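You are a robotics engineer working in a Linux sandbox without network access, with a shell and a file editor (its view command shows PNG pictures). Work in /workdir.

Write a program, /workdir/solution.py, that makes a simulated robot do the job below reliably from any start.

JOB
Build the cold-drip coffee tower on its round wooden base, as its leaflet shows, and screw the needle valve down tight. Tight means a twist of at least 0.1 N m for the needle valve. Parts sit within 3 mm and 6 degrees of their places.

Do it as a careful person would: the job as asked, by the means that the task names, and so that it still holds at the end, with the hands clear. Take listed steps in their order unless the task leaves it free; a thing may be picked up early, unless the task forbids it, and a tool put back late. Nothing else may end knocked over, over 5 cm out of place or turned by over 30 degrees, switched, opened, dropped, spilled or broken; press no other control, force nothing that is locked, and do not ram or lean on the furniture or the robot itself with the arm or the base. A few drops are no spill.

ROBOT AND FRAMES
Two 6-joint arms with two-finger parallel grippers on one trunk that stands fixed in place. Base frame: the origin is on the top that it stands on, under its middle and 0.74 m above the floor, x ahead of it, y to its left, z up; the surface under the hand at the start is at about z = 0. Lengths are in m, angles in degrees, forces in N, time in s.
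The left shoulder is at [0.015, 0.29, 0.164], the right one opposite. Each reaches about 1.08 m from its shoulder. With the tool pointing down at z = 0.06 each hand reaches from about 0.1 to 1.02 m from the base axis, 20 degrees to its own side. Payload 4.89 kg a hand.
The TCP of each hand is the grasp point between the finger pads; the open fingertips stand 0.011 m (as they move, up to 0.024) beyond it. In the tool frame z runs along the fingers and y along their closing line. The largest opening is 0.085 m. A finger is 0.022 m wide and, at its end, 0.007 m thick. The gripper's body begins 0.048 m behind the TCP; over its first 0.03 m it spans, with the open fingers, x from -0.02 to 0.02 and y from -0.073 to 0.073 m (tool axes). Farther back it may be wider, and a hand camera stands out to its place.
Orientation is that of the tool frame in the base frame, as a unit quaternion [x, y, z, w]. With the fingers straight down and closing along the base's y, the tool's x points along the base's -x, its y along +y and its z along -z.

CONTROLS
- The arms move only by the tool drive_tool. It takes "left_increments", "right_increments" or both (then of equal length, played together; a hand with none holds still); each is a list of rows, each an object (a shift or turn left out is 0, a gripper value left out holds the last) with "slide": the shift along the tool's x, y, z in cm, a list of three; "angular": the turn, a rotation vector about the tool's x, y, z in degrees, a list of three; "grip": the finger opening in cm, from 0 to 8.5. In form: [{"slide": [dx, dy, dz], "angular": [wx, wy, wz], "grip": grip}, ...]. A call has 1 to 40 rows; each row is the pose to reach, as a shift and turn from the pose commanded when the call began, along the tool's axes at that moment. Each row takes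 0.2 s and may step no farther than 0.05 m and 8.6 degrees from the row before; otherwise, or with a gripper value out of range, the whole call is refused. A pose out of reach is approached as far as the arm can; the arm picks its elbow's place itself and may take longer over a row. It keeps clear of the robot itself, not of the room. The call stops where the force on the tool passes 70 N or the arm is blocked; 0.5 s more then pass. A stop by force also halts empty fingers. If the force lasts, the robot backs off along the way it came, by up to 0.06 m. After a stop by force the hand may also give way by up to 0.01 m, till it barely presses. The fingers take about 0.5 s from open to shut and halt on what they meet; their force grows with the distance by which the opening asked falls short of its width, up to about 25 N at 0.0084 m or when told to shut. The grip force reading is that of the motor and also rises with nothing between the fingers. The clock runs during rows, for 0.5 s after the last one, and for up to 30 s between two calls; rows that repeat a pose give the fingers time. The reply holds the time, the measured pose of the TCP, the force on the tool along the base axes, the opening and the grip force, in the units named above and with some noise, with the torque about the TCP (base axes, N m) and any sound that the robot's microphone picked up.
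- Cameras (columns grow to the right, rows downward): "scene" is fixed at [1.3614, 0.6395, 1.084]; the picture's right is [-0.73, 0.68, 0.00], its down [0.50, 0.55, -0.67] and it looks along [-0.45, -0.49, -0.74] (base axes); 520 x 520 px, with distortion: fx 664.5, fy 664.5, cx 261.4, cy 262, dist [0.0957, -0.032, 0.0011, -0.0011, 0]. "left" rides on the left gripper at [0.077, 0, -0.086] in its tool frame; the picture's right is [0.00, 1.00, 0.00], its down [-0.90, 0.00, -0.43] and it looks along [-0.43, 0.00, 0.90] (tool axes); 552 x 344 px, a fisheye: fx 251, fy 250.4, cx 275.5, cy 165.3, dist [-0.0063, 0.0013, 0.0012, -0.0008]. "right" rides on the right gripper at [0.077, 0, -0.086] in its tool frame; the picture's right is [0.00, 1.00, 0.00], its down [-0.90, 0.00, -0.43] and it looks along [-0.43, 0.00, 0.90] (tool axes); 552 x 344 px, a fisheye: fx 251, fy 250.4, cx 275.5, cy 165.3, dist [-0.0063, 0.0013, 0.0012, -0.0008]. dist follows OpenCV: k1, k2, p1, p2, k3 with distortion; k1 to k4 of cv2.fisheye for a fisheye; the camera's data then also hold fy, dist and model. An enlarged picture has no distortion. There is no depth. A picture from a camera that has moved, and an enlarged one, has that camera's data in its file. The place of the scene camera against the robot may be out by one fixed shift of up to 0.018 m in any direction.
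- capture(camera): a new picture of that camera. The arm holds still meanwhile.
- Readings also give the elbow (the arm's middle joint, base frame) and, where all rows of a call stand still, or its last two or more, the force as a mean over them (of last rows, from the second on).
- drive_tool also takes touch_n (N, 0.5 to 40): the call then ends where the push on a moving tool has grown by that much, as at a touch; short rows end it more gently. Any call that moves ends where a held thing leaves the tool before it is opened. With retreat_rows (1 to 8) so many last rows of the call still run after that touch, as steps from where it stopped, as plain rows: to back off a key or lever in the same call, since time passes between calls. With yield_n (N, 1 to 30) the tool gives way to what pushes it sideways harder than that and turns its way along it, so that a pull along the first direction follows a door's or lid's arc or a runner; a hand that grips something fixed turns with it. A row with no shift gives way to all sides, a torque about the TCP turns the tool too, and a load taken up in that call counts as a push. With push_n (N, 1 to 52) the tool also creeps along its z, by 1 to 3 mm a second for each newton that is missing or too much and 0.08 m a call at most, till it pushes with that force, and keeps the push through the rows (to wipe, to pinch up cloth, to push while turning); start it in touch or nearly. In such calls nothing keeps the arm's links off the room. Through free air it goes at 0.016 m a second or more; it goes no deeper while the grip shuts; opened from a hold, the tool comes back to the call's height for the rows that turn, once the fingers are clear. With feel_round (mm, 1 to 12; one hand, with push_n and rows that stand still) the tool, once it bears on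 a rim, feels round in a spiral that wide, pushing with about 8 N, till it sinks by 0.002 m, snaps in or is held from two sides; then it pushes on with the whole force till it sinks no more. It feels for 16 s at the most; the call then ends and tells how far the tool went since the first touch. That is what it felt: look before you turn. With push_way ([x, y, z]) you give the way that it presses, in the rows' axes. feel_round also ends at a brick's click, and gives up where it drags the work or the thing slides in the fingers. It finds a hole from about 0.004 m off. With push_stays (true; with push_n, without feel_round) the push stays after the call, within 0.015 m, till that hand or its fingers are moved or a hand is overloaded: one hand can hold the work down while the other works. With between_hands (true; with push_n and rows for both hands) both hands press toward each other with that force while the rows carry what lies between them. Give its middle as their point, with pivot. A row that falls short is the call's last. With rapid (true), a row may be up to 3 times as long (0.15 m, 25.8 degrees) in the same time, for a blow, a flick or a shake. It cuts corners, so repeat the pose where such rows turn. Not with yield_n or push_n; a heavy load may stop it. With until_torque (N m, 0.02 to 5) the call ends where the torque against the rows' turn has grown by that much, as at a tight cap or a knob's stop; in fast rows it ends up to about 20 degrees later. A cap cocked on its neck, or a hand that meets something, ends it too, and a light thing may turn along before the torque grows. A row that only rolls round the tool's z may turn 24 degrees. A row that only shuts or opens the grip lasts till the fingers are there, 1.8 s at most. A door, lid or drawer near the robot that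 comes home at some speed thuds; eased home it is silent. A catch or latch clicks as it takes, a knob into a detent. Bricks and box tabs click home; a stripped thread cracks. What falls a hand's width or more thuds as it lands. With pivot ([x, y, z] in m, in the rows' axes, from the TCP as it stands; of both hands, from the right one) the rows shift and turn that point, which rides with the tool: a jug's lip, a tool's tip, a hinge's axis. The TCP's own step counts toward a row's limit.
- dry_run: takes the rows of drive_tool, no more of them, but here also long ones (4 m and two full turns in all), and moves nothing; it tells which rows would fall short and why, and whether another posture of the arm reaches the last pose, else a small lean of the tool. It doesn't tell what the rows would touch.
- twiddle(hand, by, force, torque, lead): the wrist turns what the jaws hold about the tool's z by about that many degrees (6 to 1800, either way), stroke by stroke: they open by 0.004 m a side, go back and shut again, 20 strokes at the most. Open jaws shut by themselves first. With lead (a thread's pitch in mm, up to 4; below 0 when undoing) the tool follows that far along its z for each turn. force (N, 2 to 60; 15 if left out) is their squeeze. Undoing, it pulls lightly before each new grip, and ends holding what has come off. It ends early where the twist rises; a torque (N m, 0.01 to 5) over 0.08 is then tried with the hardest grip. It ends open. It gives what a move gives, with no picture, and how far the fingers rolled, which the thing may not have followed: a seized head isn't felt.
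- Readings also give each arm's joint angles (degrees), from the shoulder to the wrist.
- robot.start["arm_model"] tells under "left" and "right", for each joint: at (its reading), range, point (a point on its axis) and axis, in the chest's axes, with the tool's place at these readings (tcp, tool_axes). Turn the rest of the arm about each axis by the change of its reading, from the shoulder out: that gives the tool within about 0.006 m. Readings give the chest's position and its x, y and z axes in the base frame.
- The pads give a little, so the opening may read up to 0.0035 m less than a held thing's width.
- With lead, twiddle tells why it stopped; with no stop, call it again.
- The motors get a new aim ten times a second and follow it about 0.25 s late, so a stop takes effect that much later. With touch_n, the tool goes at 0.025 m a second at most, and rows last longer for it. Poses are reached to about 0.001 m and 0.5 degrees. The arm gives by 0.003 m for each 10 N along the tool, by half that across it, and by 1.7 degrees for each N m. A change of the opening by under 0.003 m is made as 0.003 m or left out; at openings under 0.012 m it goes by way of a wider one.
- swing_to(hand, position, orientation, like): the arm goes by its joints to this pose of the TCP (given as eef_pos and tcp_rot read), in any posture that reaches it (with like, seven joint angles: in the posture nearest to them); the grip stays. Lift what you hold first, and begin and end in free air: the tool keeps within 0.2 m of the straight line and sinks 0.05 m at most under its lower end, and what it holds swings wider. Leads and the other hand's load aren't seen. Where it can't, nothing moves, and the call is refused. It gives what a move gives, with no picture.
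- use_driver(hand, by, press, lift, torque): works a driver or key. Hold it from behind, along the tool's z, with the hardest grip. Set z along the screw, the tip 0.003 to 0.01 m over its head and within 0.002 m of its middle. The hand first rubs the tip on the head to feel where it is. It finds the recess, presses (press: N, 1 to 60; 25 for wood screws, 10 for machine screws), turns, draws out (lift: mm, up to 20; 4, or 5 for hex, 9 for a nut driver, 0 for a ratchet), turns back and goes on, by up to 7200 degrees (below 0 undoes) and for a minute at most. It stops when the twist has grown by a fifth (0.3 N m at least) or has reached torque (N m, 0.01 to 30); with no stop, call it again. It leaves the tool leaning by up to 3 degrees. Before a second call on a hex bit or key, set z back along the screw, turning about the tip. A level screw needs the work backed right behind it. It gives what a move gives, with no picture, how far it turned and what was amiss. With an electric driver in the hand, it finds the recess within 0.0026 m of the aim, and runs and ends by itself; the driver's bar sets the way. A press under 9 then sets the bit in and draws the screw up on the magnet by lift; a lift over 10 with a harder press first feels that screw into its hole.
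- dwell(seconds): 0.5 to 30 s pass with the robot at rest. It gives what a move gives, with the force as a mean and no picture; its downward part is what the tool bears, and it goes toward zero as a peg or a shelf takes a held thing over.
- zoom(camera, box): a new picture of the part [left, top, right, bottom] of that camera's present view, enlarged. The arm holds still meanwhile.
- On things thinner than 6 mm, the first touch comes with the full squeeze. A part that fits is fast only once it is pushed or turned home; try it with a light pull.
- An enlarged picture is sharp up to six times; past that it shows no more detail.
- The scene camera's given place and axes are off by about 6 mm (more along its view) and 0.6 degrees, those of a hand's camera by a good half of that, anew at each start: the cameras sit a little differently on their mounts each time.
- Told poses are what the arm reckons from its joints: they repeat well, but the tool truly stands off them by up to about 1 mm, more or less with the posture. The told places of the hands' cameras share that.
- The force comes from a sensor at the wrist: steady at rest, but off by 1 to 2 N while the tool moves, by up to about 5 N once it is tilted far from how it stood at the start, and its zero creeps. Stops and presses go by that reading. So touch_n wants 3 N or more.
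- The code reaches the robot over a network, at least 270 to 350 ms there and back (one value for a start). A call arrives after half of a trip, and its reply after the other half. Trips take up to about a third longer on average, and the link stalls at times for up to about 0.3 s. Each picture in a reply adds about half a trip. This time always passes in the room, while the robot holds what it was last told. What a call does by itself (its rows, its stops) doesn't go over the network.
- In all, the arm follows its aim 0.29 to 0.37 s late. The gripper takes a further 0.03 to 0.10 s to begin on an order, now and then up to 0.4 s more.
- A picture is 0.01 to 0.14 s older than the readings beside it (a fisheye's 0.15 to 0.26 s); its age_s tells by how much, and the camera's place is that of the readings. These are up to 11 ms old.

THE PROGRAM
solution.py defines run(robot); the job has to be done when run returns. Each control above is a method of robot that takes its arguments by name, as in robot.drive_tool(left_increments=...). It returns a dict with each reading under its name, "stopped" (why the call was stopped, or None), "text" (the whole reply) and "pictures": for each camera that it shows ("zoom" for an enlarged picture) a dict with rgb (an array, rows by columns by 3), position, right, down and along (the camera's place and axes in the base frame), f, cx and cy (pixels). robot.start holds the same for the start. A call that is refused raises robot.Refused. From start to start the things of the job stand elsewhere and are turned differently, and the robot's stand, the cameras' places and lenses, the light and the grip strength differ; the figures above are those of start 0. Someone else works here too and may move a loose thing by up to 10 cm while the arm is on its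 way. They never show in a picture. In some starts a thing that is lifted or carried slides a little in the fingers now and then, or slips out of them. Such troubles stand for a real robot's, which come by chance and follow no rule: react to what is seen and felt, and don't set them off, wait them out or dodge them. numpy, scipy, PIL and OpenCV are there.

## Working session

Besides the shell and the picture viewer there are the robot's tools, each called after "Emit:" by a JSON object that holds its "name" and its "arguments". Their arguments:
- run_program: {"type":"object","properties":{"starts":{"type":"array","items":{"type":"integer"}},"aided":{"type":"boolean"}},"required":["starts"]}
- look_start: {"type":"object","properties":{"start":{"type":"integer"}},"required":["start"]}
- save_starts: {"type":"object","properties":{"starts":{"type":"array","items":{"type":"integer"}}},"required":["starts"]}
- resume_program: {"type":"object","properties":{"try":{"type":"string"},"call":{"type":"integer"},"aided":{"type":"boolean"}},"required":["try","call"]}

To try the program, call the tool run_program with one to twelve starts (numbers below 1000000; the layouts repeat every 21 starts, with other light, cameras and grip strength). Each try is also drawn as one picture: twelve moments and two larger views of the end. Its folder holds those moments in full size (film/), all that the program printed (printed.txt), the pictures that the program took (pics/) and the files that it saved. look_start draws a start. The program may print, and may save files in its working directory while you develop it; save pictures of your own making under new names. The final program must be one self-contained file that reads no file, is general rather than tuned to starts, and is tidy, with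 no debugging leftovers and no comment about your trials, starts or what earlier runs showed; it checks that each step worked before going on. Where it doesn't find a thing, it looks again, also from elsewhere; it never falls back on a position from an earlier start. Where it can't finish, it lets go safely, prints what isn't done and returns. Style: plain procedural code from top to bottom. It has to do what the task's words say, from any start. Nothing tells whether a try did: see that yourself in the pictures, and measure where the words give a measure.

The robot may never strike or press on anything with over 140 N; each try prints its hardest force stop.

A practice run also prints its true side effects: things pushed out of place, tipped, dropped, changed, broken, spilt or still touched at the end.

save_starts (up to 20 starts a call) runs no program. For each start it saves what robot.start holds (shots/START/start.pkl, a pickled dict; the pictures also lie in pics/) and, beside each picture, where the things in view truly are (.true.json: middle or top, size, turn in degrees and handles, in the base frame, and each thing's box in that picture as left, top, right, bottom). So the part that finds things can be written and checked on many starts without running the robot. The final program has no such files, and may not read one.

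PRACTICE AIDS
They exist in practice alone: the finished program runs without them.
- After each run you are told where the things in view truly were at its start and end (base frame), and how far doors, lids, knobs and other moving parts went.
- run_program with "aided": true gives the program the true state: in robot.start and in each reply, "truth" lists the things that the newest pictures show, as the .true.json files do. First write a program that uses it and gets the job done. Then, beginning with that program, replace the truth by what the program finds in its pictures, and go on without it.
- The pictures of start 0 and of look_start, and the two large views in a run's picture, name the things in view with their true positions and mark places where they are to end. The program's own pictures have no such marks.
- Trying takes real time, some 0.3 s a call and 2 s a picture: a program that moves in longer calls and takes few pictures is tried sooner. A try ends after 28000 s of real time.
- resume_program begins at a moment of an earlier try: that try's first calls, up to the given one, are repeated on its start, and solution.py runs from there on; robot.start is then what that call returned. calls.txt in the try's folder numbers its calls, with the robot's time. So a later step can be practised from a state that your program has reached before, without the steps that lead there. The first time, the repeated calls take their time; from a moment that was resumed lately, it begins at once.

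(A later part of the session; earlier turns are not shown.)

```bash
cd /workdir && cat src/i_plan.py src/j_survey.py src/m_screw.py src/n_build.py src/o_run.py
```

```text
# ---------------------------------------------------------------- choosing grasps

# A grasp is a lean of the fingers from the part's axis and a style: deep or shallow, on a part that stands or lies, or on its head.
DEEP, SHALLOW, LAID_DEEP, LAID_SHALLOW, UPENDED = range(5)
LEANS, STYLES = np.array([(lean, style) for style, (least, most) in enumerate([(0, 80), (0, 80), (40, 120), (40, 110), (130, 170)])
                          for lean in range(-most, most + 1, 5) if abs(lean) >= least]).T
GAPS = (0.014, 0.007)


def grasps_for(kind):
    """For each grasp, the tool's pose in the frame of the part that it pinches."""
    width, covered, lowest, spare = np.array(GRIPS[kind]) * MM
    axes, slant = tool_axes(0.0, LEANS), np.radians(abs(LEANS))
    aside, beyond = np.clip(LEANS / 45, -1, 1) * 0.007, np.clip(abs(LEANS) / 30 - 1.5, 0, 1) * 0.005
    height = np.maximum(covered + beyond, lowest + (0.011 - abs(aside)) * np.sin(slant) + beyond * np.cos(slant)) + (STYLES == SHALLOW) * spare
    pinch = np.c_[0 * height, np.full(len(height), 0.0442 * (kind == "ring")), height]
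    # On a fallen part, the pads' lowest corner dips past its axis; a shallow grasp leaves room to tilt the hand.
    fallen = STYLES >= LAID_DEEP
    dip, rise = np.where(STYLES == LAID_SHALLOW, 0.2, 0.4)[fallen] * min(width, 0.025), np.tan(slant[fallen])
    pinch[fallen, 0] = dip * np.sign(LEANS[fallen])
    pinch[fallen, 2] = covered + 0.004 + np.where(rise > 0, np.minimum(dip * rise, 0.022 * np.sin(slant[fallen])), -dip / rise)
    pinch[STYLES == UPENDED, 2] = HEIGHT[kind] - 0.002 - 0.022 * np.sin(slant[STYLES == UPENDED])
    aside[fallen], beyond[fallen] = -0.011 * np.sign(LEANS[fallen] * rise), 0
    return pinch - np.einsum("nij,nj->ni", axes, np.c_[aside, 0 * aside, fingertip(width) - beyond]), axes


def spins(thing):
    """The turns about a part's axis from which it can be held."""
    if lies(thing):
        return np.degrees(np.arctan2(thing["axes"][2, 1], thing["axes"][2, 0])) + np.array([0, 180, -9, 9, 171, 189])
    return np.arange(0, 360, 10.0)


def poses_round(thing, grasps, turns):
    """The tool poses, by grasp and turn, of grasps that are turned about the part's axis."""
    axes = thing["axes"] @ Rotation.from_euler("z", np.reshape(turns, (-1, 1)), degrees=True).as_matrix()
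    return thing["foot"] + np.einsum("tij,gj->gti", axes, np.reshape(grasps[0], (-1, 3))), axes @ np.reshape(grasps[1], (-1, 1, 3, 3))


def ease(job, hand, places, axes, opening, shifts, skip=(), watched=True):
    """How comfortably a hand stands in these poses when shifted in these ways: 1 at best, and 0 or less where it cannot."""
    shape, places, axes = places.shape[:-1], places.reshape(-1, 3), axes.reshape(-1, 3, 3)
    merit, balls = np.where(axes[:, 2, 2] < -0.15, 1.0, -1.0), gripper_balls(opening)
    for shift in shifts:
        merit[np.isnan(joints_for(hand, places + shift, axes)).any(1)] = -1
    for shift in shifts:
        alive = np.flatnonzero(merit > 0)
        if len(alive):
            q = joints_for(hand, places[alive] + shift, axes[alive])
            arm, near, table = clearances(job, hand, q, balls, skip)
            joints = np.min([q[:, 2] - 12, (q[:, 4] - 13) / 2, (167 - q[:, 4]) / 2, (174 - abs(q[:, 5])) / 0.8], 0)
            merit[alive] = np.min([merit[alive], (arm - 0.004) / 0.02, (near - 0.0007) / 0.005, (table - 0.0007) / 0.001, joints / 16], 0)
    for failed_hand, p, failed_axes in job["shunned"]:
        merit[(failed_hand == hand) & (np.linalg.norm((places - p)[:, :2], axis=1) < 0.04) & (angle_between(axes, failed_axes) < 20)] *= 0.6
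    steep = np.degrees(np.arccos(axes[:, 2] @ CAMERA_IN_TOOL / np.linalg.norm(CAMERA_IN_TOOL)))
    return (merit * np.interp(steep * watched, [45, 80, 130], [1, 0.55, 0.1])).reshape(shape)


def lift_for(thing):
    """How far to lift a part straight up before it may go anywhere."""
    if thing["foot"][2] < 0.003 or is_fallen(thing):
        return 0.035
    return max(0.055, thing["seat"]["depth"] + 0.014 if "seat" in thing and thing["foot"][2] > 0.05 else 0)


def taking_merits(job, hand, thing, pose, gap, wanted=slice(None)):
    """By grasp and turn: how well a hand can take a part that rests in this pose, or put it down so."""
    places, axes = poses_round(pose, [g[wanted] for g in grasps_for(thing["kind"])], spins(pose))
    merits = np.full((len(LEANS), places.shape[1]), -1.0)
    merits[wanted] = ease(job, hand, places, axes, GRIPS[thing["kind"]][0] * MM + gap, np.outer([0, 1, 0.5], lift_for(pose) * UP), [thing])
    return merits * (1 - 0.15 * (gap < max(GAPS)))


def setting_merits(job, hand, thing, seat, grasps, turns):
    """By grasp and turn: how well a hand can bring a part to its seat, and from how far above to let it slide home."""
    places, axes = poses_round(seat, grasps, turns)
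    shorts = np.array(seat.get("shorts", [0])) * MM
    merits = np.array([(1 - 15 * short) * ease(job, hand, places, axes, GRIPS[seat["kind"]][0] * MM + 0.006,
                                              np.outer([short, seat["depth"] + 0.014, (short + seat["depth"]) / 2 + 0.007], UP), [thing])
                       for short in shorts])
    return merits.max(0), shorts[merits.argmax(0)]


def seat_merits(job, thing, seat):
    """For each hand, by grasp and by the turn at which it takes the part: how well it can then set it in its seat."""
    merits = {}
    for hand in SIDE:
        table = setting_merits(job, hand, thing, seat, grasps_for(seat["kind"]), spins(seat))[0]
        merits[hand] = np.tile(table.reshape(len(LEANS), 3, -1).max(1), 3) if "holes" in seat else table.max(1, keepdims=True)
    return merits


def plan_grasp(job, thing, after=None, pose=None):
    """The best way to take a part, given how well each grasp serves afterwards; its merit is 0 if there is none."""
    pose, best = pose or thing, {"merit": 0.0}
    tip_hidden = (thing["kind"] == "needle") & (abs(LEANS + 35) < 12)
    style = np.array([0, 0, 1, 0.8, 0] if lies(pose) else [0, 0, 0, 0, 1] if is_fallen(pose) else [1, 0.7, 0, 0, 0])[STYLES]
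    worth = (style * (1 - 0.5 * tip_hidden) * np.interp(abs(LEANS + 4), [0, 60, 125], [1, 0.75, 0.6]))[:, None]
    for hand in SIDE:
        later = np.ones_like(worth) if after is None else after[hand]
        for gap in GAPS:
            wanted = (later * worth).max(1) * (1 - 0.15 * (gap < max(GAPS))) > best["merit"]
            if wanted.any():
                merits = np.minimum(taking_merits(job, hand, thing, pose, gap, wanted), later) * worth
                grasp, turn = np.unravel_index(merits.argmax(), merits.shape)
                if merits.max() > best["merit"]:
                    best = {"merit": merits.max(), "hand": hand, "number": grasp, "grasp": [g[grasp] for g in grasps_for(thing["kind"])],
                            "turn": spins(pose)[turn], "opening": GRIPS[thing["kind"]][0] * MM + gap}
    return best


def seats_of(base):
    """Where each part of the tower belongs, in the order of the leaflet."""
    seats = []
    holes = HOLES @ base["axes"].T
    holes = holes[base.setdefault("order", np.argsort(-holes[:, 0]))]
    for number, (kind, height, depth) in enumerate(STEPS):
        nth = STEPS[:number].count((kind, height, depth))
        seat = {"kind": kind, "foot": base["foot"] + [0, 0, height * MM], "axes": base["axes"], "depth": depth * MM,
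                "shorts": SHORTS.get(kind, [0])}
        if kind in ("post", "finial"):
            seat["foot"] = seat["foot"] + holes[nth]
        if kind == "ring":
            seat["holes"] = True
        seats.append(seat)
    return seats

# ---------------------------------------------------------------- the first look round

LEAFLETS = 4


def park(job, hand):
    """Take a hand out of the other's way."""
    if np.linalg.norm(tcp(job, hand)[0] - parking(hand)[0]) > 0.01:
        travel(job, hand, *parking(hand))


def look_round(job, offset):
    """Pictures of the work area, and higher ones of the leaflets, from a safe height."""
    job["blocks"] = [{"foot": np.array([0.8, 0, 0]), "axes": np.eye(3), "block": (0.8, 2.4, 0.27)}]
    low, high = [], []
    for hand, low_places, high_places in (("right", (-0.08, -0.2, -0.35), (-0.15, -0.45, -0.75)), ("left", (0.1, 0.3, 0.5), (0.75, 0.45, 0.15))):
        park(job, OTHER[hand])
        for y, (x, heading, lean) in zip(np.add(low_places, offset * SIDE[hand]), ((0.76, -115, -12), (0.78, 0, 3), (0.77, 150, -12))):
            travel(job, hand, np.array([x, y, 0.37]), tool_axes(heading * SIDE[hand], lean), grip=0.085)
            low += [look(job, hand, np.array([ahead, y + aside, 0]), 0.16) for ahead in (0.75, 0.96) for aside in (-0.12, 0.12)]
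        for y in high_places:
            travel(job, hand, np.array([0.55 - offset, y, 0.53]), tool_axes(0, -5))
            high.append(look(job, hand, np.array([0.55, y, 0.15]), 0.4))
    job["blocks"] = []
    return low, high


def make_out(job, low, high):
    """Find the parts and the leaflets in these pictures; tells which parts are missing."""
    marks = find_parts(low, {kind: COUNTS[kind] for kind in ("base", "ring", "funnel", "filter", "lid", "chamber")}, WORK_AREA, slack=2)
    for slack in (5, 1.5):
        calibrate(job, low, marks, slack)
    rack, things = find_rack(low, WORK_AREA)
    if rack is None:
        return ["rack"]
    job["blocks"] = [rack]
    things += find_parts(low, {kind: count for kind, count in COUNTS.items() if kind != "finial"}, WORK_AREA, things)
    things += find_parts(low, {"finial": COUNTS["finial"]}, WORK_AREA, things, fallen=True)
    calibrate(job, low, things, 1.0)
    needle = things[len(RACK_PLACES) - 1]
    rack["foot"] = np.mean([post["foot"] - rack["axes"] @ place[1:] for post, place in zip(things, RACK_PLACES[:-1])], 0)
    needle["foot"] = rack["foot"] + rack["axes"] @ RACK_PLACES[-1][1:]
    socket = {"kind": "socket", "foot": needle["foot"] * [1, 1, 0] + RACK[2] * UP, "axes": np.eye(3)}
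    needle["home"] = {**as_seat("needle", needle), "on": [socket]}
    for picture in high:
        remount(picture, job["mount"][picture["hand"]])
    job["things"], job["leaflets"], job["fences"] = things, find_leaflets(high), find_fences(low, things)
    return [kind for kind, count in COUNTS.items() for _ in range(count - sum(t["kind"] == kind for t in things))]


def survey(job):
    """Look round, from other places and from nearer if need be, till all is found; gives the pictures of the work area."""
    for hand in SIDE:
        slide(job, hand, tcp(job, hand)[0] * [1, 1, 0] + 0.42 * UP)
    low, high = [], []
    for offset in (0.0, 0.06, 0.11):
        low, high = (new + old[:len(new)] for new, old in zip(look_round(job, offset), (low, high)))
        missing = make_out(job, low, high)
        note("survey", missing, len(job["leaflets"]))
        if not missing and len(job["leaflets"]) >= LEAFLETS:
            break
    if "rack" in missing:
        raise Trouble("the rack of posts cannot be found")
    for kind in missing:
        thing = {"kind": kind, "foot": job["blocks"][0]["foot"].copy(), "axes": np.eye(3), **({"holes": True} if kind in ("base", "ring") else {})}
        find_again(job, thing)
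        job["things"].append(thing)
    job["built"] = [t for t in job["things"] if t["kind"] == "base"]
    return low


def learn_mounts(job, pictures):
    """Close looks at the base from several sides show exactly how each camera sits."""
    base = job["built"][0]
    headings, leans = (a.ravel() for a in np.meshgrid(np.arange(0, 360, 10.0), np.arange(-60, 21, 5.0)))
    axes = tool_axes(headings, leans)
    places = base["foot"] + 0.085 * UP - 0.02 * axes[:, :, 0]
    for hand in ("left", "right"):
        park(job, OTHER[hand])
        merit = ease(job, hand, places, axes, 0.085, [0 * UP, -0.02 * UP]) - 0.006 * abs(leans + 10)
        chosen = []
        while len(chosen) < 3 and merit.max() > 0:
            chosen.append(merit.argmax())
            merit[angle_between(axes, axes[chosen[-1]]) < 85] = 0
        for k in sorted(chosen, key=lambda k: joints_for(hand, places[k], axes[k])[0, 5]):
            travel(job, hand, places[k], axes[k])
            seen = inspect(job, hand, base, loose(2, 1, 0, 1.5))
            note("mount", base, seen)
            if not seen["there"]:
                base["lost"] = True
                raise Trouble("the base is not where it was")
            pictures = pictures + [seen["picture"]]
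    for slack in (1.5, 0.5):
        calibrate(job, pictures, job["things"], slack)

# ---------------------------------------------------------------- the needle valve

HOLD_OPENING, HEAD_OPENING = 0.073, 0.031
# The twist that stops a stroke and the twist that counts as tight (N m); the thread's pitch, and its length in degrees.
STALL, TIGHT, PITCH, THREAD = 0.15, 0.13, 0.0008, 1080


def plan_screwing(job, vessel, needle):
    """How one hand can hold the vessel while the other makes the longest clockwise stroke on the needle's head."""
    turns, best = np.arange(360, 0, -5.0), {"worth": 0.0}
    sideways, upright = (abs(LEANS) >= 60) & (STYLES <= SHALLOW), (abs(LEANS) <= 50) & (STYLES == SHALLOW)
    holds = [a.reshape(-1, *a.shape[2:]) for a in poses_round(vessel, [g[sideways] for g in grasps_for("vessel")], turns[::2])]
    grasps = [g[upright] for g in grasps_for("needle")]
    places, axes = poses_round(needle, grasps, turns)
    for holder, turner in OTHER.items():
        firm = ease(job, holder, *holds, HOLD_OPENING, [0 * UP, 0.025 * UP, 0.05 * UP], [vessel], watched=False)
        easy = ease(job, turner, places, axes, HEAD_OPENING, [0 * UP, 0.02 * UP], [needle], watched=False) > 0.25
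        if not easy.any():
            continue
        turning = [body_of(turner, joints_for(turner, places[easy] + rise * UP, axes[easy]), gripper_balls(HEAD_OPENING)) for rise in (0, 0.02)]
        for k in np.flatnonzero(firm > 0.15):
            free, holding = easy.copy(), body_of(holder, joints_for(holder, holds[0][k], holds[1][k]), gripper_balls(0.059))
            free[easy] = np.minimum(*(gap_between(body, holding) for body in turning)) > 2 * ARMS_APART
            lengths = np.cumprod([np.roll(free, -step, 1) for step in range(25)], 0).sum(0)
            worth = (lengths - 3) * (1 - abs(LEANS[upright, None]) / 120) * min(firm[k], 0.7)
            grasp, first = np.unravel_index(worth.argmax(), worth.shape)
            if worth.max() > best["worth"]:
                best = {"worth": worth.max(), "holder": holder, "hold": (holds[0][k], holds[1][k]), "hand": turner,
                        "grasp": [g[grasp] for g in grasps], "turns": turns[first] - 5 * np.arange(lengths[grasp, first])}
    return best


def close_on(job, hand, mark, pose, rise, opening):
    """Come down from above on the tower with open fingers, after a look at one of its parts as a mark."""
    travel(job, hand, pose[0] + rise * UP, pose[1], grip=opening)
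    seen = inspect(job, hand, mark, loose(1.5, 1), mark["foot"] + 0.8 * HEIGHT[mark["kind"]] * UP)
    note("top", mark, seen)
    off = 0.7 * seen["there"] * (seen["foot"] - mark["foot"]) * [1, 1, 0]
    mark["foot"], p = mark["foot"] + off, pose[0] + off
    if slide(job, hand, p, pose[1], step=0.005, touch_n=5)["stopped"] and tcp(job, hand)[0][2] > p[2] + 0.002:
        raise Trouble(f"the fingers met something near the {mark['kind']}")


def stroke(job, hand, poses, **options):
    """Pinch the needle's head, turn it through these poses with a light push, open and turn back.
    Tells how far it turned (degrees), whether the twist stopped it, and the twist at its end."""
    play(job, hand, poses[:1], grip=0)
    if abs(job["now"][hand + "_grip_width"] - GRIPS["needle"][0] * MM) > 0.004:
        raise Trouble("the fingers have missed the needle's head")
    reply = play(job, hand, [(p - 0.001 * UP, axes) for p, axes in poses], **options)
    offs = angle_between(np.array([axes for _, axes in poses]), tcp(job, hand)[1])
    unloaded = [set_grip(job, hand, HEAD_OPENING), play(job, hand, poses[offs.argmin()::-1])]
    twist = reply[hand + "_moment"][2] - np.mean([readings[hand + "_moment"][2] for readings in unloaded])
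    note("stroke", offs[0], "torque" in (reply["stopped"] or ""), twist)
    return offs[0], "torque" in (reply["stopped"] or ""), twist


def turn_till_tight(job, hand, needle, grasp, turns):
    """Make strokes, shorter and slower ones near the thread's end, till the twist stops a fresh one at once and proves to be high enough."""
    def turn_through(angles, **options):
        sunk = {**needle, "foot": needle["foot"] - PITCH * min(needle["turned"], THREAD) / 360 * UP}
        angle, stopped, twist = stroke(job, hand, [pose_on(sunk, grasp, turn) for turn in angles], **options)
        needle["turned"] += angle
        return stopped and angle < 12, twist

    needle.setdefault("turned", 0.0)
    slow, short = np.arange(turns[0], max(turns[-1], turns[0] - 30) - 1, -2.5), turns[0] - np.arange(0, 11, 2.5)
    for _ in range(80):
        stalled = turn_through(turns if needle["turned"] + turns[0] - turns[-1] < THREAD - 90 else slow, until_torque=STALL)[0]
        # A stop swings the hand back a little, so the twist is measured in short strokes that run on till the pads slip.
        if stalled and np.mean([turn_through(short)[1] for _ in range(4)]) > TIGHT and needle["turned"] > THREAD + 45:
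            return
    raise Trouble("the needle valve does not get tight")


def screw_down(job):
    """Screw the needle valve tight while the other hand keeps the tower from turning along."""
    vessel, lid, needle = job["built"][-3:]
    plan = plan_screwing(job, vessel, needle)
    note("plan", "screw", plan, plan.get("turns"))
    if not plan["worth"]:
        raise Trouble("the hands cannot get at the needle valve together")
    holder, hand = plan["holder"], plan["hand"]
    park(job, hand)
    try:
        close_on(job, holder, lid, plan["hold"], 0.05, HOLD_OPENING)
        set_grip(job, holder, 0)
        close_on(job, hand, needle, pose_on(needle, plan["grasp"], plan["turns"][0]), 0.02, HEAD_OPENING)
        turn_till_tight(job, hand, needle, plan["grasp"], plan["turns"])
    finally:
        for side, opening, rise in ((hand, HEAD_OPENING, 0.02), (holder, HOLD_OPENING, 0.05)):
            if np.linalg.norm(tcp(job, side)[0] - needle["foot"] - 0.08 * UP) < 0.06:
                set_grip(job, side, opening)
                slide(job, side, job["aim"][side][0] + rise * UP, step=0.008)
            park(job, side)

# ---------------------------------------------------------------- the job

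# What each kind of part stands on, unless that is the base, and on how many of them.
SUPPORTS = {"funnel": ("carafe", 1), "post": ("ring", 1), "ring": ("post", 3), "chamber": ("ring", 1), "filter": ("chamber", 1),
            "sieve": ("chamber", 1), "finial": ("ring", 1), "vessel": ("ring", 1), "lid": ("vessel", 1), "needle": ("lid", 1)}


def put_back(job, hand):
    """Set what a hand holds down where it came from, or else on a free spot."""
    thing = job["held"][hand]
    check_hold(job, hand)
    for seat in [thing["home"]] + resting_seats(job, thing):
        if setting_merits(job, hand, thing, seat, grasp_of(thing), spins(seat))[0].max() > 0.02:
            return set_down(job, hand, seat)
    raise Trouble(f"there is no place to put the {thing['kind']} down")


def persist(job, action, *arguments):
    """Do something; after trouble, empty the hands, find what is lost, and try again in another way."""
    for tries_left in range(7, -1, -1):
        try:
            for hand in SIDE:
                if job["held"][hand] is not None:
                    put_back(job, hand)
            for thing in job["things"]:
                if thing.get("lost"):
                    find_again(job, thing)
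            return action(job, *arguments)
        except Trouble as trouble:
            note("TROUBLE", trouble)
            job["shunned"].append(job["goal"])
            if not tries_left:
                raise


def build_step(job, number):
    """Set the part of one step of the leaflet in its seat."""
    seat = seats_of(job["built"][0])[number]
    kind, count = SUPPORTS.get(seat["kind"], ("base", 1))
    seat["on"] = [t for t in job["built"] if t["kind"] == kind][-count:] or job["built"][:1]
    parts = loose_parts(job, seat["kind"])
    for thing in parts:
        if np.linalg.norm(thing["foot"] - seat["foot"]) < 0.004 and thing["axes"][2, 2] > 0.997:
            settle(thing, seat)
            job["built"].append(thing)
            return
    after = seat_merits(job, None, seat)
    plan, thing = max(((plan_grasp(job, t, after), t) for t in parts), key=lambda option: option[0]["merit"])
    if plan["merit"] < GOOD:
        thing = thing if plan["merit"] > 0 else max(parts, key=lambda t: plan_grasp(job, t)["merit"])
        bring_near(job, thing, number, True)
        plan = plan_grasp(job, thing, seat_merits(job, thing, seat))
    if plan["merit"] <= 0:
        raise Trouble(f"the {seat['kind']} is out of reach")
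    hand = plan["hand"]
    if seat["kind"] == "ring":
        hover(job, hand, thing, pose_on({"foot": np.zeros(3), "axes": np.eye(3)}, plan["grasp"], plan["turn"]), seat, 0.01, 0.085)
        measure_seat(job, hand, seat)
    take(job, thing, plan)
    set_down(job, hand, seat)
    job["built"].append(thing)


def stage(job):
    """Before the tower stands in the way, bring near what could not be taken later."""
    for thing in sorted(loose_parts(job), key=lambda t: t["foot"][0]):
        if thing["kind"] not in ("post", "needle"):
            with contextlib.suppress(Trouble):
                persist(job, bring_near, thing, step_of(job, thing), False)
    with contextlib.suppress(Trouble):
        persist(job, bring_base_near)


def build(job):
    for number in range(len(job["built"]) - 1, len(STEPS)):
        persist(job, build_step, number)
    persist(job, screw_down)


def new_job(robot):
    job = {"robot": robot, "now": dict(robot.start), "held": {hand: None for hand in SIDE}, "mount": {hand: np.zeros(6) for hand in SIDE},
           "things": [], "blocks": [], "fences": [], "leaflets": [], "built": [], "shunned": [], "goal": None}
    job["aim"] = {hand: tcp(job, hand) for hand in SIDE}
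    return job


def leave(job, hand):
    """Set down what a hand still holds, at worst by lowering it till it touches, and take the hand away."""
    try:
        if job["held"][hand] is not None:
            put_back(job, hand)
    except Trouble:
        if job["held"][hand] is not None:
            top, job["held"][hand] = job["aim"][hand][0], None
            slide(job, hand, top * [1, 1, 0], step=0.004, touch_n=4)
            set_grip(job, hand, job["now"][hand + "_grip_width"] + 0.007)
            slide(job, hand, top, step=0.012)
    park(job, hand)


def run(robot):
    job = new_job(robot)
    try:
        persist(job, learn_mounts, survey(job))
        stage(job)
        build(job)
        print("The tower is built and the needle valve is tight.")
    except Trouble as trouble:
        undone = [f"setting the {kind}" for kind, _, _ in STEPS[max(len(job["built"]) - 1, 0):]] + ["tightening the needle valve"]
        print(f"Stopped because {trouble}. Not done: {', '.join(undone)}.")
    for hand in SIDE:
        try:
            leave(job, hand)
        except Trouble as trouble:
            print(f"The {hand} hand is not parked: {trouble}.")
```

```bash
cd /workdir && cat src/l_stage.py
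```

```text
# ---------------------------------------------------------------- bringing parts within reach

GOOD = 0.3
WAYS = np.array([turned(angle)[:, 0] for angle in range(0, 360, 15)])
# How the needle's tip pulls a part: the tip's height, the height at which it touches, how far behind the part's axis
# it stands there, and the longest pull (mm); then how far it may slant (degrees).
HOOKS = {"lid": (8, 15, 0, 80, 24), "funnel": (2.5, 5.5, 0, 80, 24), "vessel": (19, 19, -10, 80, 12), "chamber": (6, 6, -7, 80, 12),
         "ring": (6, 19, -15, 80, 36), "sieve": (11.5, 21, 13, 30, 36), "filter": (1.5, 4, 25, 30, 36), "finial": (9, 11.5, 17, 20, 36),
         "carafe": (3, 10, 43, 40, 12), "base": (13, 19, 0, 40, 12)}


def loose_parts(job, kind=None):
    return [t for t in job["things"] if kind in (None, t["kind"]) and not any(t is b for b in job["built"])]


def imagine(job, number):
    """The room as it will be when a step's turn has come, and that step's seat."""
    seats, done = seats_of(job["built"][0]), len(job["built"]) - 1
    left = loose_parts(job)
    for seat in seats[done:number]:
        if seat["kind"] != seats[number]["kind"]:
            del left[[t["kind"] for t in left].index(seat["kind"])]
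    return {**job, "things": job["built"] + seats[done:number] + left}, seats[number]


def step_of(job, thing):
    """The step that a loose part is likely to serve."""
    steps = [number for number, step in enumerate(STEPS) if step[0] == thing["kind"] and number >= len(job["built"]) - 1]
    return steps[[t is thing for t in loose_parts(job, thing["kind"])].index(True)]


def spread(thing):
    """The radius that a resting part takes up on the table."""
    return max(RADIUS[thing["kind"]], lies(thing) * HEIGHT[thing["kind"]] / 2)


def on_table(thing):
    return thing["foot"][2] < 0.002 + (LYING[thing["kind"]][0] if lies(thing) else is_fallen(thing) * HEIGHT[thing["kind"]])


def room_at(job, thing, places):
    """The gap that a part would have to all else with its middle over these places of the table."""
    gaps = [leaflet_gap(leaflet, places + 0.01 * UP) for leaflet in job["leaflets"]]
    for other in others_than(job, thing) + job["fences"]:
        if not is_held(job, other):
            gaps.append(thing_gap(other, places + 0.01 * UP) if "block" in other else
                        np.linalg.norm((places - middle_of(other))[..., :2], axis=-1) - spread(other))
    return np.min(gaps, 0) - spread(thing)


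def resting_seats(job, thing, away_from=None):
    """Free poses for a part on the table or on the rack, which both hands reach; those that are near and roomy first."""
    kind, places = thing["kind"], grid_over([[0.66, -0.6], [0.93, 0.76]], 0.01).reshape(-1, 3)
    room = room_at(job, thing, places)
    if away_from is not None:
        room = np.minimum(room, np.linalg.norm((places - away_from["foot"])[:, :2], axis=1) - 0.13)
    roomy = peaks(places, np.where(room > 0.015, 0.3 + 6 * np.minimum(room, 0.06) - abs(places[:, 0] - 0.77), 0), 0.05, 24)
    others = peaks(places, np.where(room > 0.01, 2 - places[:, 0] - abs(places[:, 1] - thing["foot"][1]), 0), 0.035, 70)
    spots = list(places[roomy + others])
    if kind != "ring" and HEIGHT[kind] < 0.08 and away_from is None:
        rack = job["blocks"][0]
        on_rack = rack["foot"] + np.outer([0, -0.035, 0.035, -0.07, 0.07], rack["axes"][:, 1]) + RACK[2] * UP
        spots[8:8] = on_rack[room_at({**job, "blocks": []}, thing, on_rack) > 0.008]
    ways = [(0.0, np.eye(3))] * (HEIGHT[kind] < 0.08)
    if is_fallen(thing):
        ways += [(LYING[kind][0], lying_axes(kind, heading)) for heading in range(0, 360, 30)]
        ways += [(HEIGHT[kind], thing["axes"])] * (not lies(thing))
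    return [as_seat(kind, {"foot": spot + [0, 0, height] - axes[:, 2] * [1, 1, 0] * HEIGHT[kind] / 2, "axes": axes})
            for spot in spots for height, axes in ways]


def promise(job, thing, after, pose):
    """How well a part serves its step from a pose. It counts a little that it can be carried on from there, or at least be raised."""
    onward = np.where(STYLES <= SHALLOW, 0.2, np.interp(abs(LEANS), [40, 60, 120, 135, 155], [0.16, 0.11, 0.06, 0.035, 0.005]))[:, None]
    return plan_grasp(job, thing, {hand: np.maximum(after[hand], onward) for hand in SIDE}, pose)["merit"]


def relocate(job, thing, number, least, away_from=None):
    """Put a part down where it serves its step better than at present, if it can be carried there with the least merit given."""
    if plan_grasp(job, thing)["merit"] <= least:
        return False
    world, seat = imagine(job, number)
    after, rests = seat_merits(world, thing, seat), resting_seats(job, thing, away_from)
    best = {"merit": 0.003 + 1.1 * (away_from is None) * promise(world, thing, after, thing)}
    for enough, rest in zip(np.linspace(0.6, -0.3, len(rests)).clip(0.1 if is_fallen(thing) else GOOD - 0.02), rests):
        later = promise(world, thing, after, rest)
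        plan = plan_grasp(job, thing, seat_merits(job, thing, rest)) if later > best["merit"] + 0.002 else {"merit": 0.0}
        if plan["merit"] > least and min(later, 3 * plan["merit"]) > best["merit"]:
            best = {"merit": min(later, 3 * plan["merit"]), "plan": plan, "rest": rest}
        if "plan" in best and best["merit"] > enough:
            break
    if "plan" not in best:
        return False
    note("plan", "relocate", thing["kind"], best["merit"], best["rest"]["foot"] * 1000, best["rest"]["axes"][:, 2])
    take(job, thing, best["plan"])
    set_down(job, best["plan"]["hand"], best["rest"])
    return True


def slide_field(job, thing):
    """Places round a part, and how far it would have to slide from each to where it can be taken with ease."""
    grid = middle_of(thing) * [1, 1, 0] + grid_over([[-0.2, -0.2], [0.105, 0.205]], 0.01)
    free = (room_at(job, thing, grid) > min(0.004, room_at(job, thing, grid[20, 20]) - 0.001)) & (grid[..., 0] < grid[20, 20, 0] + 0.015)
    few = np.flatnonzero((LEANS % 15 == 0) & ((STYLES == (LAID_SHALLOW if lies(thing) else UPENDED)) if is_fallen(thing) else (STYLES == DEEP) & (LEANS >= -45) & (LEANS <= 0)))
    places, axes = poses_round(thing, [g[few] for g in grasps_for(thing["kind"])], spins(thing)[::1 if lies(thing) else 2])
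    places = places + (grid[free] - grid[20, 20])[:, None, None]
    axes, good = np.broadcast_to(axes, places.shape + (3,)), np.zeros(free.shape, bool)
    for hand in SIDE:
        good[free] |= ease(job, hand, places, axes, GRIPS[thing["kind"]][0] * MM + max(GAPS), [0 * UP], [thing]).max((1, 2)) > 0.5
    field = np.where(ndimage.binary_erosion(good), 0.0, 9.0)
    for _ in range(30):
        field = np.where(free, ndimage.grey_erosion(field, structure=-0.01 * np.hypot(*np.mgrid[-2:3, -2:3]), mode="constant", cval=9), 9)
    return grid, field


def useful_pulls(job, thing, grid, field):
    """The straight pulls (way, length, worth) that bring a part nearer to where it can be taken, best first."""
    start, pulls = middle_of(thing) * [1, 1, 0], []
    lengths = np.arange(0, 0.0201 if lies(thing) else HOOKS[thing["kind"]][3] * MM + 1e-4, 0.005)
    for way in WAYS:
        path = start + lengths[:, None] * way
        cells = ((path - grid[0, 0])[:, :2] / 0.01).T
        known = ndimage.map_coordinates(np.float64(field < 1), cells, order=1)
        left = ndimage.map_coordinates(field * (field < 1), cells, order=1) / np.maximum(known, 1e-9) + 9 * (known < 0.01)
        room = room_at(job, thing, path)
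        gain = np.where(np.minimum.accumulate(room) > min(0.003, room[0] - 0.0005), left[0] - left, 0)
        best = (gain - 0.3 * lengths).argmax()
        if left[0] < 1 and best > 0:
            pulls.append((way, lengths[best], gain[best] - 0.3 * lengths[best]))
    return sorted(pulls, key=lambda pull: -pull[2])[:8]


def hook_poses(thing, way, headings, slants):
    """Poses of the needle that hook a part to pull it this way, and how far over them it is clear of the part."""
    kind, point = thing["kind"], middle_of(thing) * [1, 1, 0]
    if is_fallen(thing):
        along = abs(way @ thing["axes"][:, 2])
        tip, touch, behind = 0.002, 0.009 if lies(thing) else 0.002, along * HEIGHT[kind] / 2 + np.sqrt(1 - along**2) * RADIUS[kind] + 0.007
    else:
        tip, touch, behind = np.array(HOOKS[kind][:3]) * MM
    if kind == "base":
        point = point + max(HOLES @ thing["axes"].T, key=lambda hole: hole @ way)
    axes = Rotation.from_euler("ZY", np.c_[headings, -slants], degrees=True).as_matrix()
    depths = (touch - tip) * (1 - (behind == 0) * abs(slants) / 40)
    feet = point - behind * way + touch * UP - axes[:, :, 2] * (depths / axes[:, 2, 2])[:, None]
    return feet, axes, (2 * RADIUS[kind] if lies(thing) else HEIGHT[kind]) + 0.012 - tip


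def sink_for(thing):
    """How far the needle slides down a part while it pulls: its rub keeps a standing finial from tipping over."""
    return 0.007 * (thing["kind"] == "finial" and not is_fallen(thing))


def shaft_of(foot, axes):
    """Points along the needle's axis."""
    return foot[..., None, :] + axes[..., None, :, 2] * np.linspace(0.003, 0.08, 30)[:, None]


def hook_merits(job, hand, thing, way, length, grasps):
    """By grasp of the needle: how well a hand can pull a part so, and the needle's best heading and slant for it."""
    most, needle = 12 if lies(thing) else HOOKS[thing["kind"]][4], loose_parts(job, "needle")[0]
    headings, slants = (a.ravel() for a in np.meshgrid(np.arange(0, 360, 10.0), np.arange(-most, most + 1, 12.0)))
    feet, axes, rise = hook_poses(thing, way, headings, slants)
    shaft = shaft_of(feet, axes)
    others = [t for t in others_than(job, thing) if t is not needle]
    clear = np.min([balls_gap(others, shaft + share * length * way, 0.005) for share in (0, 0.5, 1)], 0) > 0
    if lies(thing) or HOOKS[thing["kind"]][2]:
        clear &= np.min([thing_gap(thing, shaft + share * rise * UP).min(1) for share in np.linspace(0, 1, 9)], 0) > 0.004
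    if sink_for(thing):
        # The shaft must not lean forward, or it pushes at the top of the head.
        clear = clear * (abs(axes[:, :, 2] @ way + 0.075) < 0.085) * np.interp(abs(slants), [12, 24, 36], [1, 0.3, 0.1])
    places = feet + np.einsum("nij,gj->gni", axes, np.reshape(grasps[0], (-1, 3)))
    shifts = [0 * UP, length * way - sink_for(thing) * UP, rise * UP, max(length, 0.03) * way + rise * UP]
    merits = ease(job, hand, places, axes @ np.reshape(grasps[1], (-1, 1, 3, 3)), 0.022, shifts, [needle]) * clear * (1 - 0.005 * abs(slants))
    return merits.max(1), headings[merits.argmax(1)], slants[merits.argmax(1)]


def take_needle(job, thing, pulls):
    """Take the needle in the grasp that serves these pulls best; gives the hand, or None if none serves."""
    needle, grasps = loose_parts(job, "needle")[0], grasps_for("needle")
    useful = np.flatnonzero((abs(LEANS) <= 50) & np.isin(STYLES, (DEEP, LAID_DEEP)))
    after = {hand: np.zeros((len(LEANS), 1)) for hand in SIDE}
    for hand in SIDE:
        for way, length, worth in pulls:
            merits = hook_merits(job, hand, thing, way, length, [g[useful] for g in grasps])[0]
            after[hand][useful, 0] = np.maximum(after[hand][useful, 0], merits * worth / pulls[0][2])
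    plan = plan_grasp(job, needle, after)
    if plan["merit"] <= 0:
        return None
    take(job, needle, plan)
    return plan["hand"]


def pull(job, hand, thing, pulls):
    """Make the best of these pulls with the held needle; tells whether any was within reach."""
    needle = job["held"][hand]
    options = [(hook_merits(job, hand, thing, way, length, grasp_of(needle)), way, length, worth) for way, length, worth in pulls]
    (merit, heading, slant), way, length, _ = max(options, key=lambda o: min(o[0][0][0], 0.6) * o[3])
    note("plan", "pull", thing["kind"], hand, merit, heading, slant, way[:2] * length * 1000)
    if merit[0] <= 0:
        return False

    def tool_pose():
        (foot,), (axes,), rise = hook_poses(thing, way, heading, slant)
        return foot + axes @ grasp_of(needle)[0], axes @ grasp_of(needle)[1], rise * UP

    p, axes, rise = tool_pose()
    park(job, OTHER[hand])
    travel(job, hand, p + rise + 0.03 * way, axes)
    if not (check_hold(job, hand) and sight(job, hand, thing)):
        return True
    p, axes, rise = tool_pose()
    slide(job, hand, p + rise, axes, rest=1)
    if not slide(job, hand, p, step=0.004, touch_n=4)["stopped"] or tcp(job, hand)[0][2] < p[2] + 0.002:
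        gaps = [thing_gap(thing, shaft_of(needle["foot"], needle["axes"]) + k * MM * way).min() for k in range(20)]
        slack = max(np.argmax(np.array(gaps) < 0.003), 1) * MM
        slide(job, hand, job["aim"][hand][0] + (length + slack) * way - sink_for(thing) * needle["axes"][:, 2], step=0.003, touch_n=6)
        thing["foot"] = thing["foot"] + max((tcp(job, hand)[0] - p) @ way - slack, 0) * way
        slide(job, hand, job["aim"][hand][0] - 0.5 * slack * way)
    slide(job, hand, job["aim"][hand][0] * [1, 1, 0] + (p + rise) * UP, step=0.006)
    sight(job, hand, thing)
    return True


def drag(job, thing, next_pulls):
    """Slide a part over the table with the needle's tip for as long as there are pulls to make; tells whether it has moved."""
    track, pulls = [thing["foot"].copy()], next_pulls()
    hand = take_needle(job, thing, pulls) if pulls else None
    if hand is None:
        return False
    while pulls and len(track) < 16 and pull(job, hand, thing, pulls):
        track.append(thing["foot"].copy())
        pulls = next_pulls() if len(track) < 4 or np.linalg.norm(track[-1] - track[-4]) > 0.004 else []
    set_down(job, hand, job["held"][hand]["home"])
    return np.linalg.norm(track[-1] - track[0]) > 0.004


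def clear_round(job, thing, wanted):
    """Move a neighbour away from a part, if without its neighbours it could be taken with the merit wanted; tells whether one was moved."""
    def distance(other):
        return np.linalg.norm(other["foot"] - thing["foot"]) - spread(other)

    def merit_without(parts):
        return plan_grasp({**job, "things": [t for t in job["things"] if not any(t is part for part in parts)]}, thing)["merit"]

    near = [t for t in loose_parts(job) if t is not thing and on_table(t) and distance(t) < 0.11]
    return merit_without(near) >= wanted and any(relocate(job, t, step_of(job, t), 0.1, away_from=thing)
                                                 for t in sorted(near, key=lambda t: distance(t) - merit_without([t])))


def slide_near(job, thing):
    """Slide a part toward a place where it can be taken with ease; tells whether it has moved."""
    if thing["kind"] == "needle" or not on_table(thing):
        return False
    grid, field = slide_field(job, thing)
    return drag(job, thing, lambda: useful_pulls(job, thing, grid, field))


def bring_near(job, thing, number, with_seat):
    """Carry or slide a part till it can be taken when its step has come (and, if asked, be set in its seat)."""
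    for _ in range(10):
        world, seat = imagine(job, number)
        after = seat_merits(world, thing, seat) if with_seat else None
        present = plan_grasp(world, thing, after)["merit"]
        if present >= min(GOOD - 0.05, 0.6 * max(m.max() for m in after.values()) if after else 1):
            return
        if not (relocate(job, thing, number, 0.15) or clear_round(job, thing, max(GOOD, plan_grasp(job, thing)["merit"] + 0.15))
                or slide_near(job, thing) or relocate(job, thing, number, 0.0) or present < 0.1 and clear_round(job, thing, 0.0)):
            return


def bring_base_near(job):
    """Where a seat is out of reach, slide the base a little way toward the arms."""
    base, start = job["built"][0], job.setdefault("base was", job["built"][0]["foot"].copy())

    def next_pulls():
        left = 0.044 - np.linalg.norm(base["foot"] - start)
        worlds = [imagine(job, number) for number in (2, 13, 17)]
        if left < 0.006 or all(max(m.max() for m in seat_merits(world, None, seat).values()) > GOOD for world, seat in worlds):
            return []
        pulls = [(way, min(left, 0.02), -way[0]) for way in WAYS if way[0] < -0.7]
        return sorted((p for p in pulls if room_at(job, base, base["foot"] + p[0] * p[1]) > 0.002), key=lambda p: -p[2])

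    drag(job, base, next_pulls)
```

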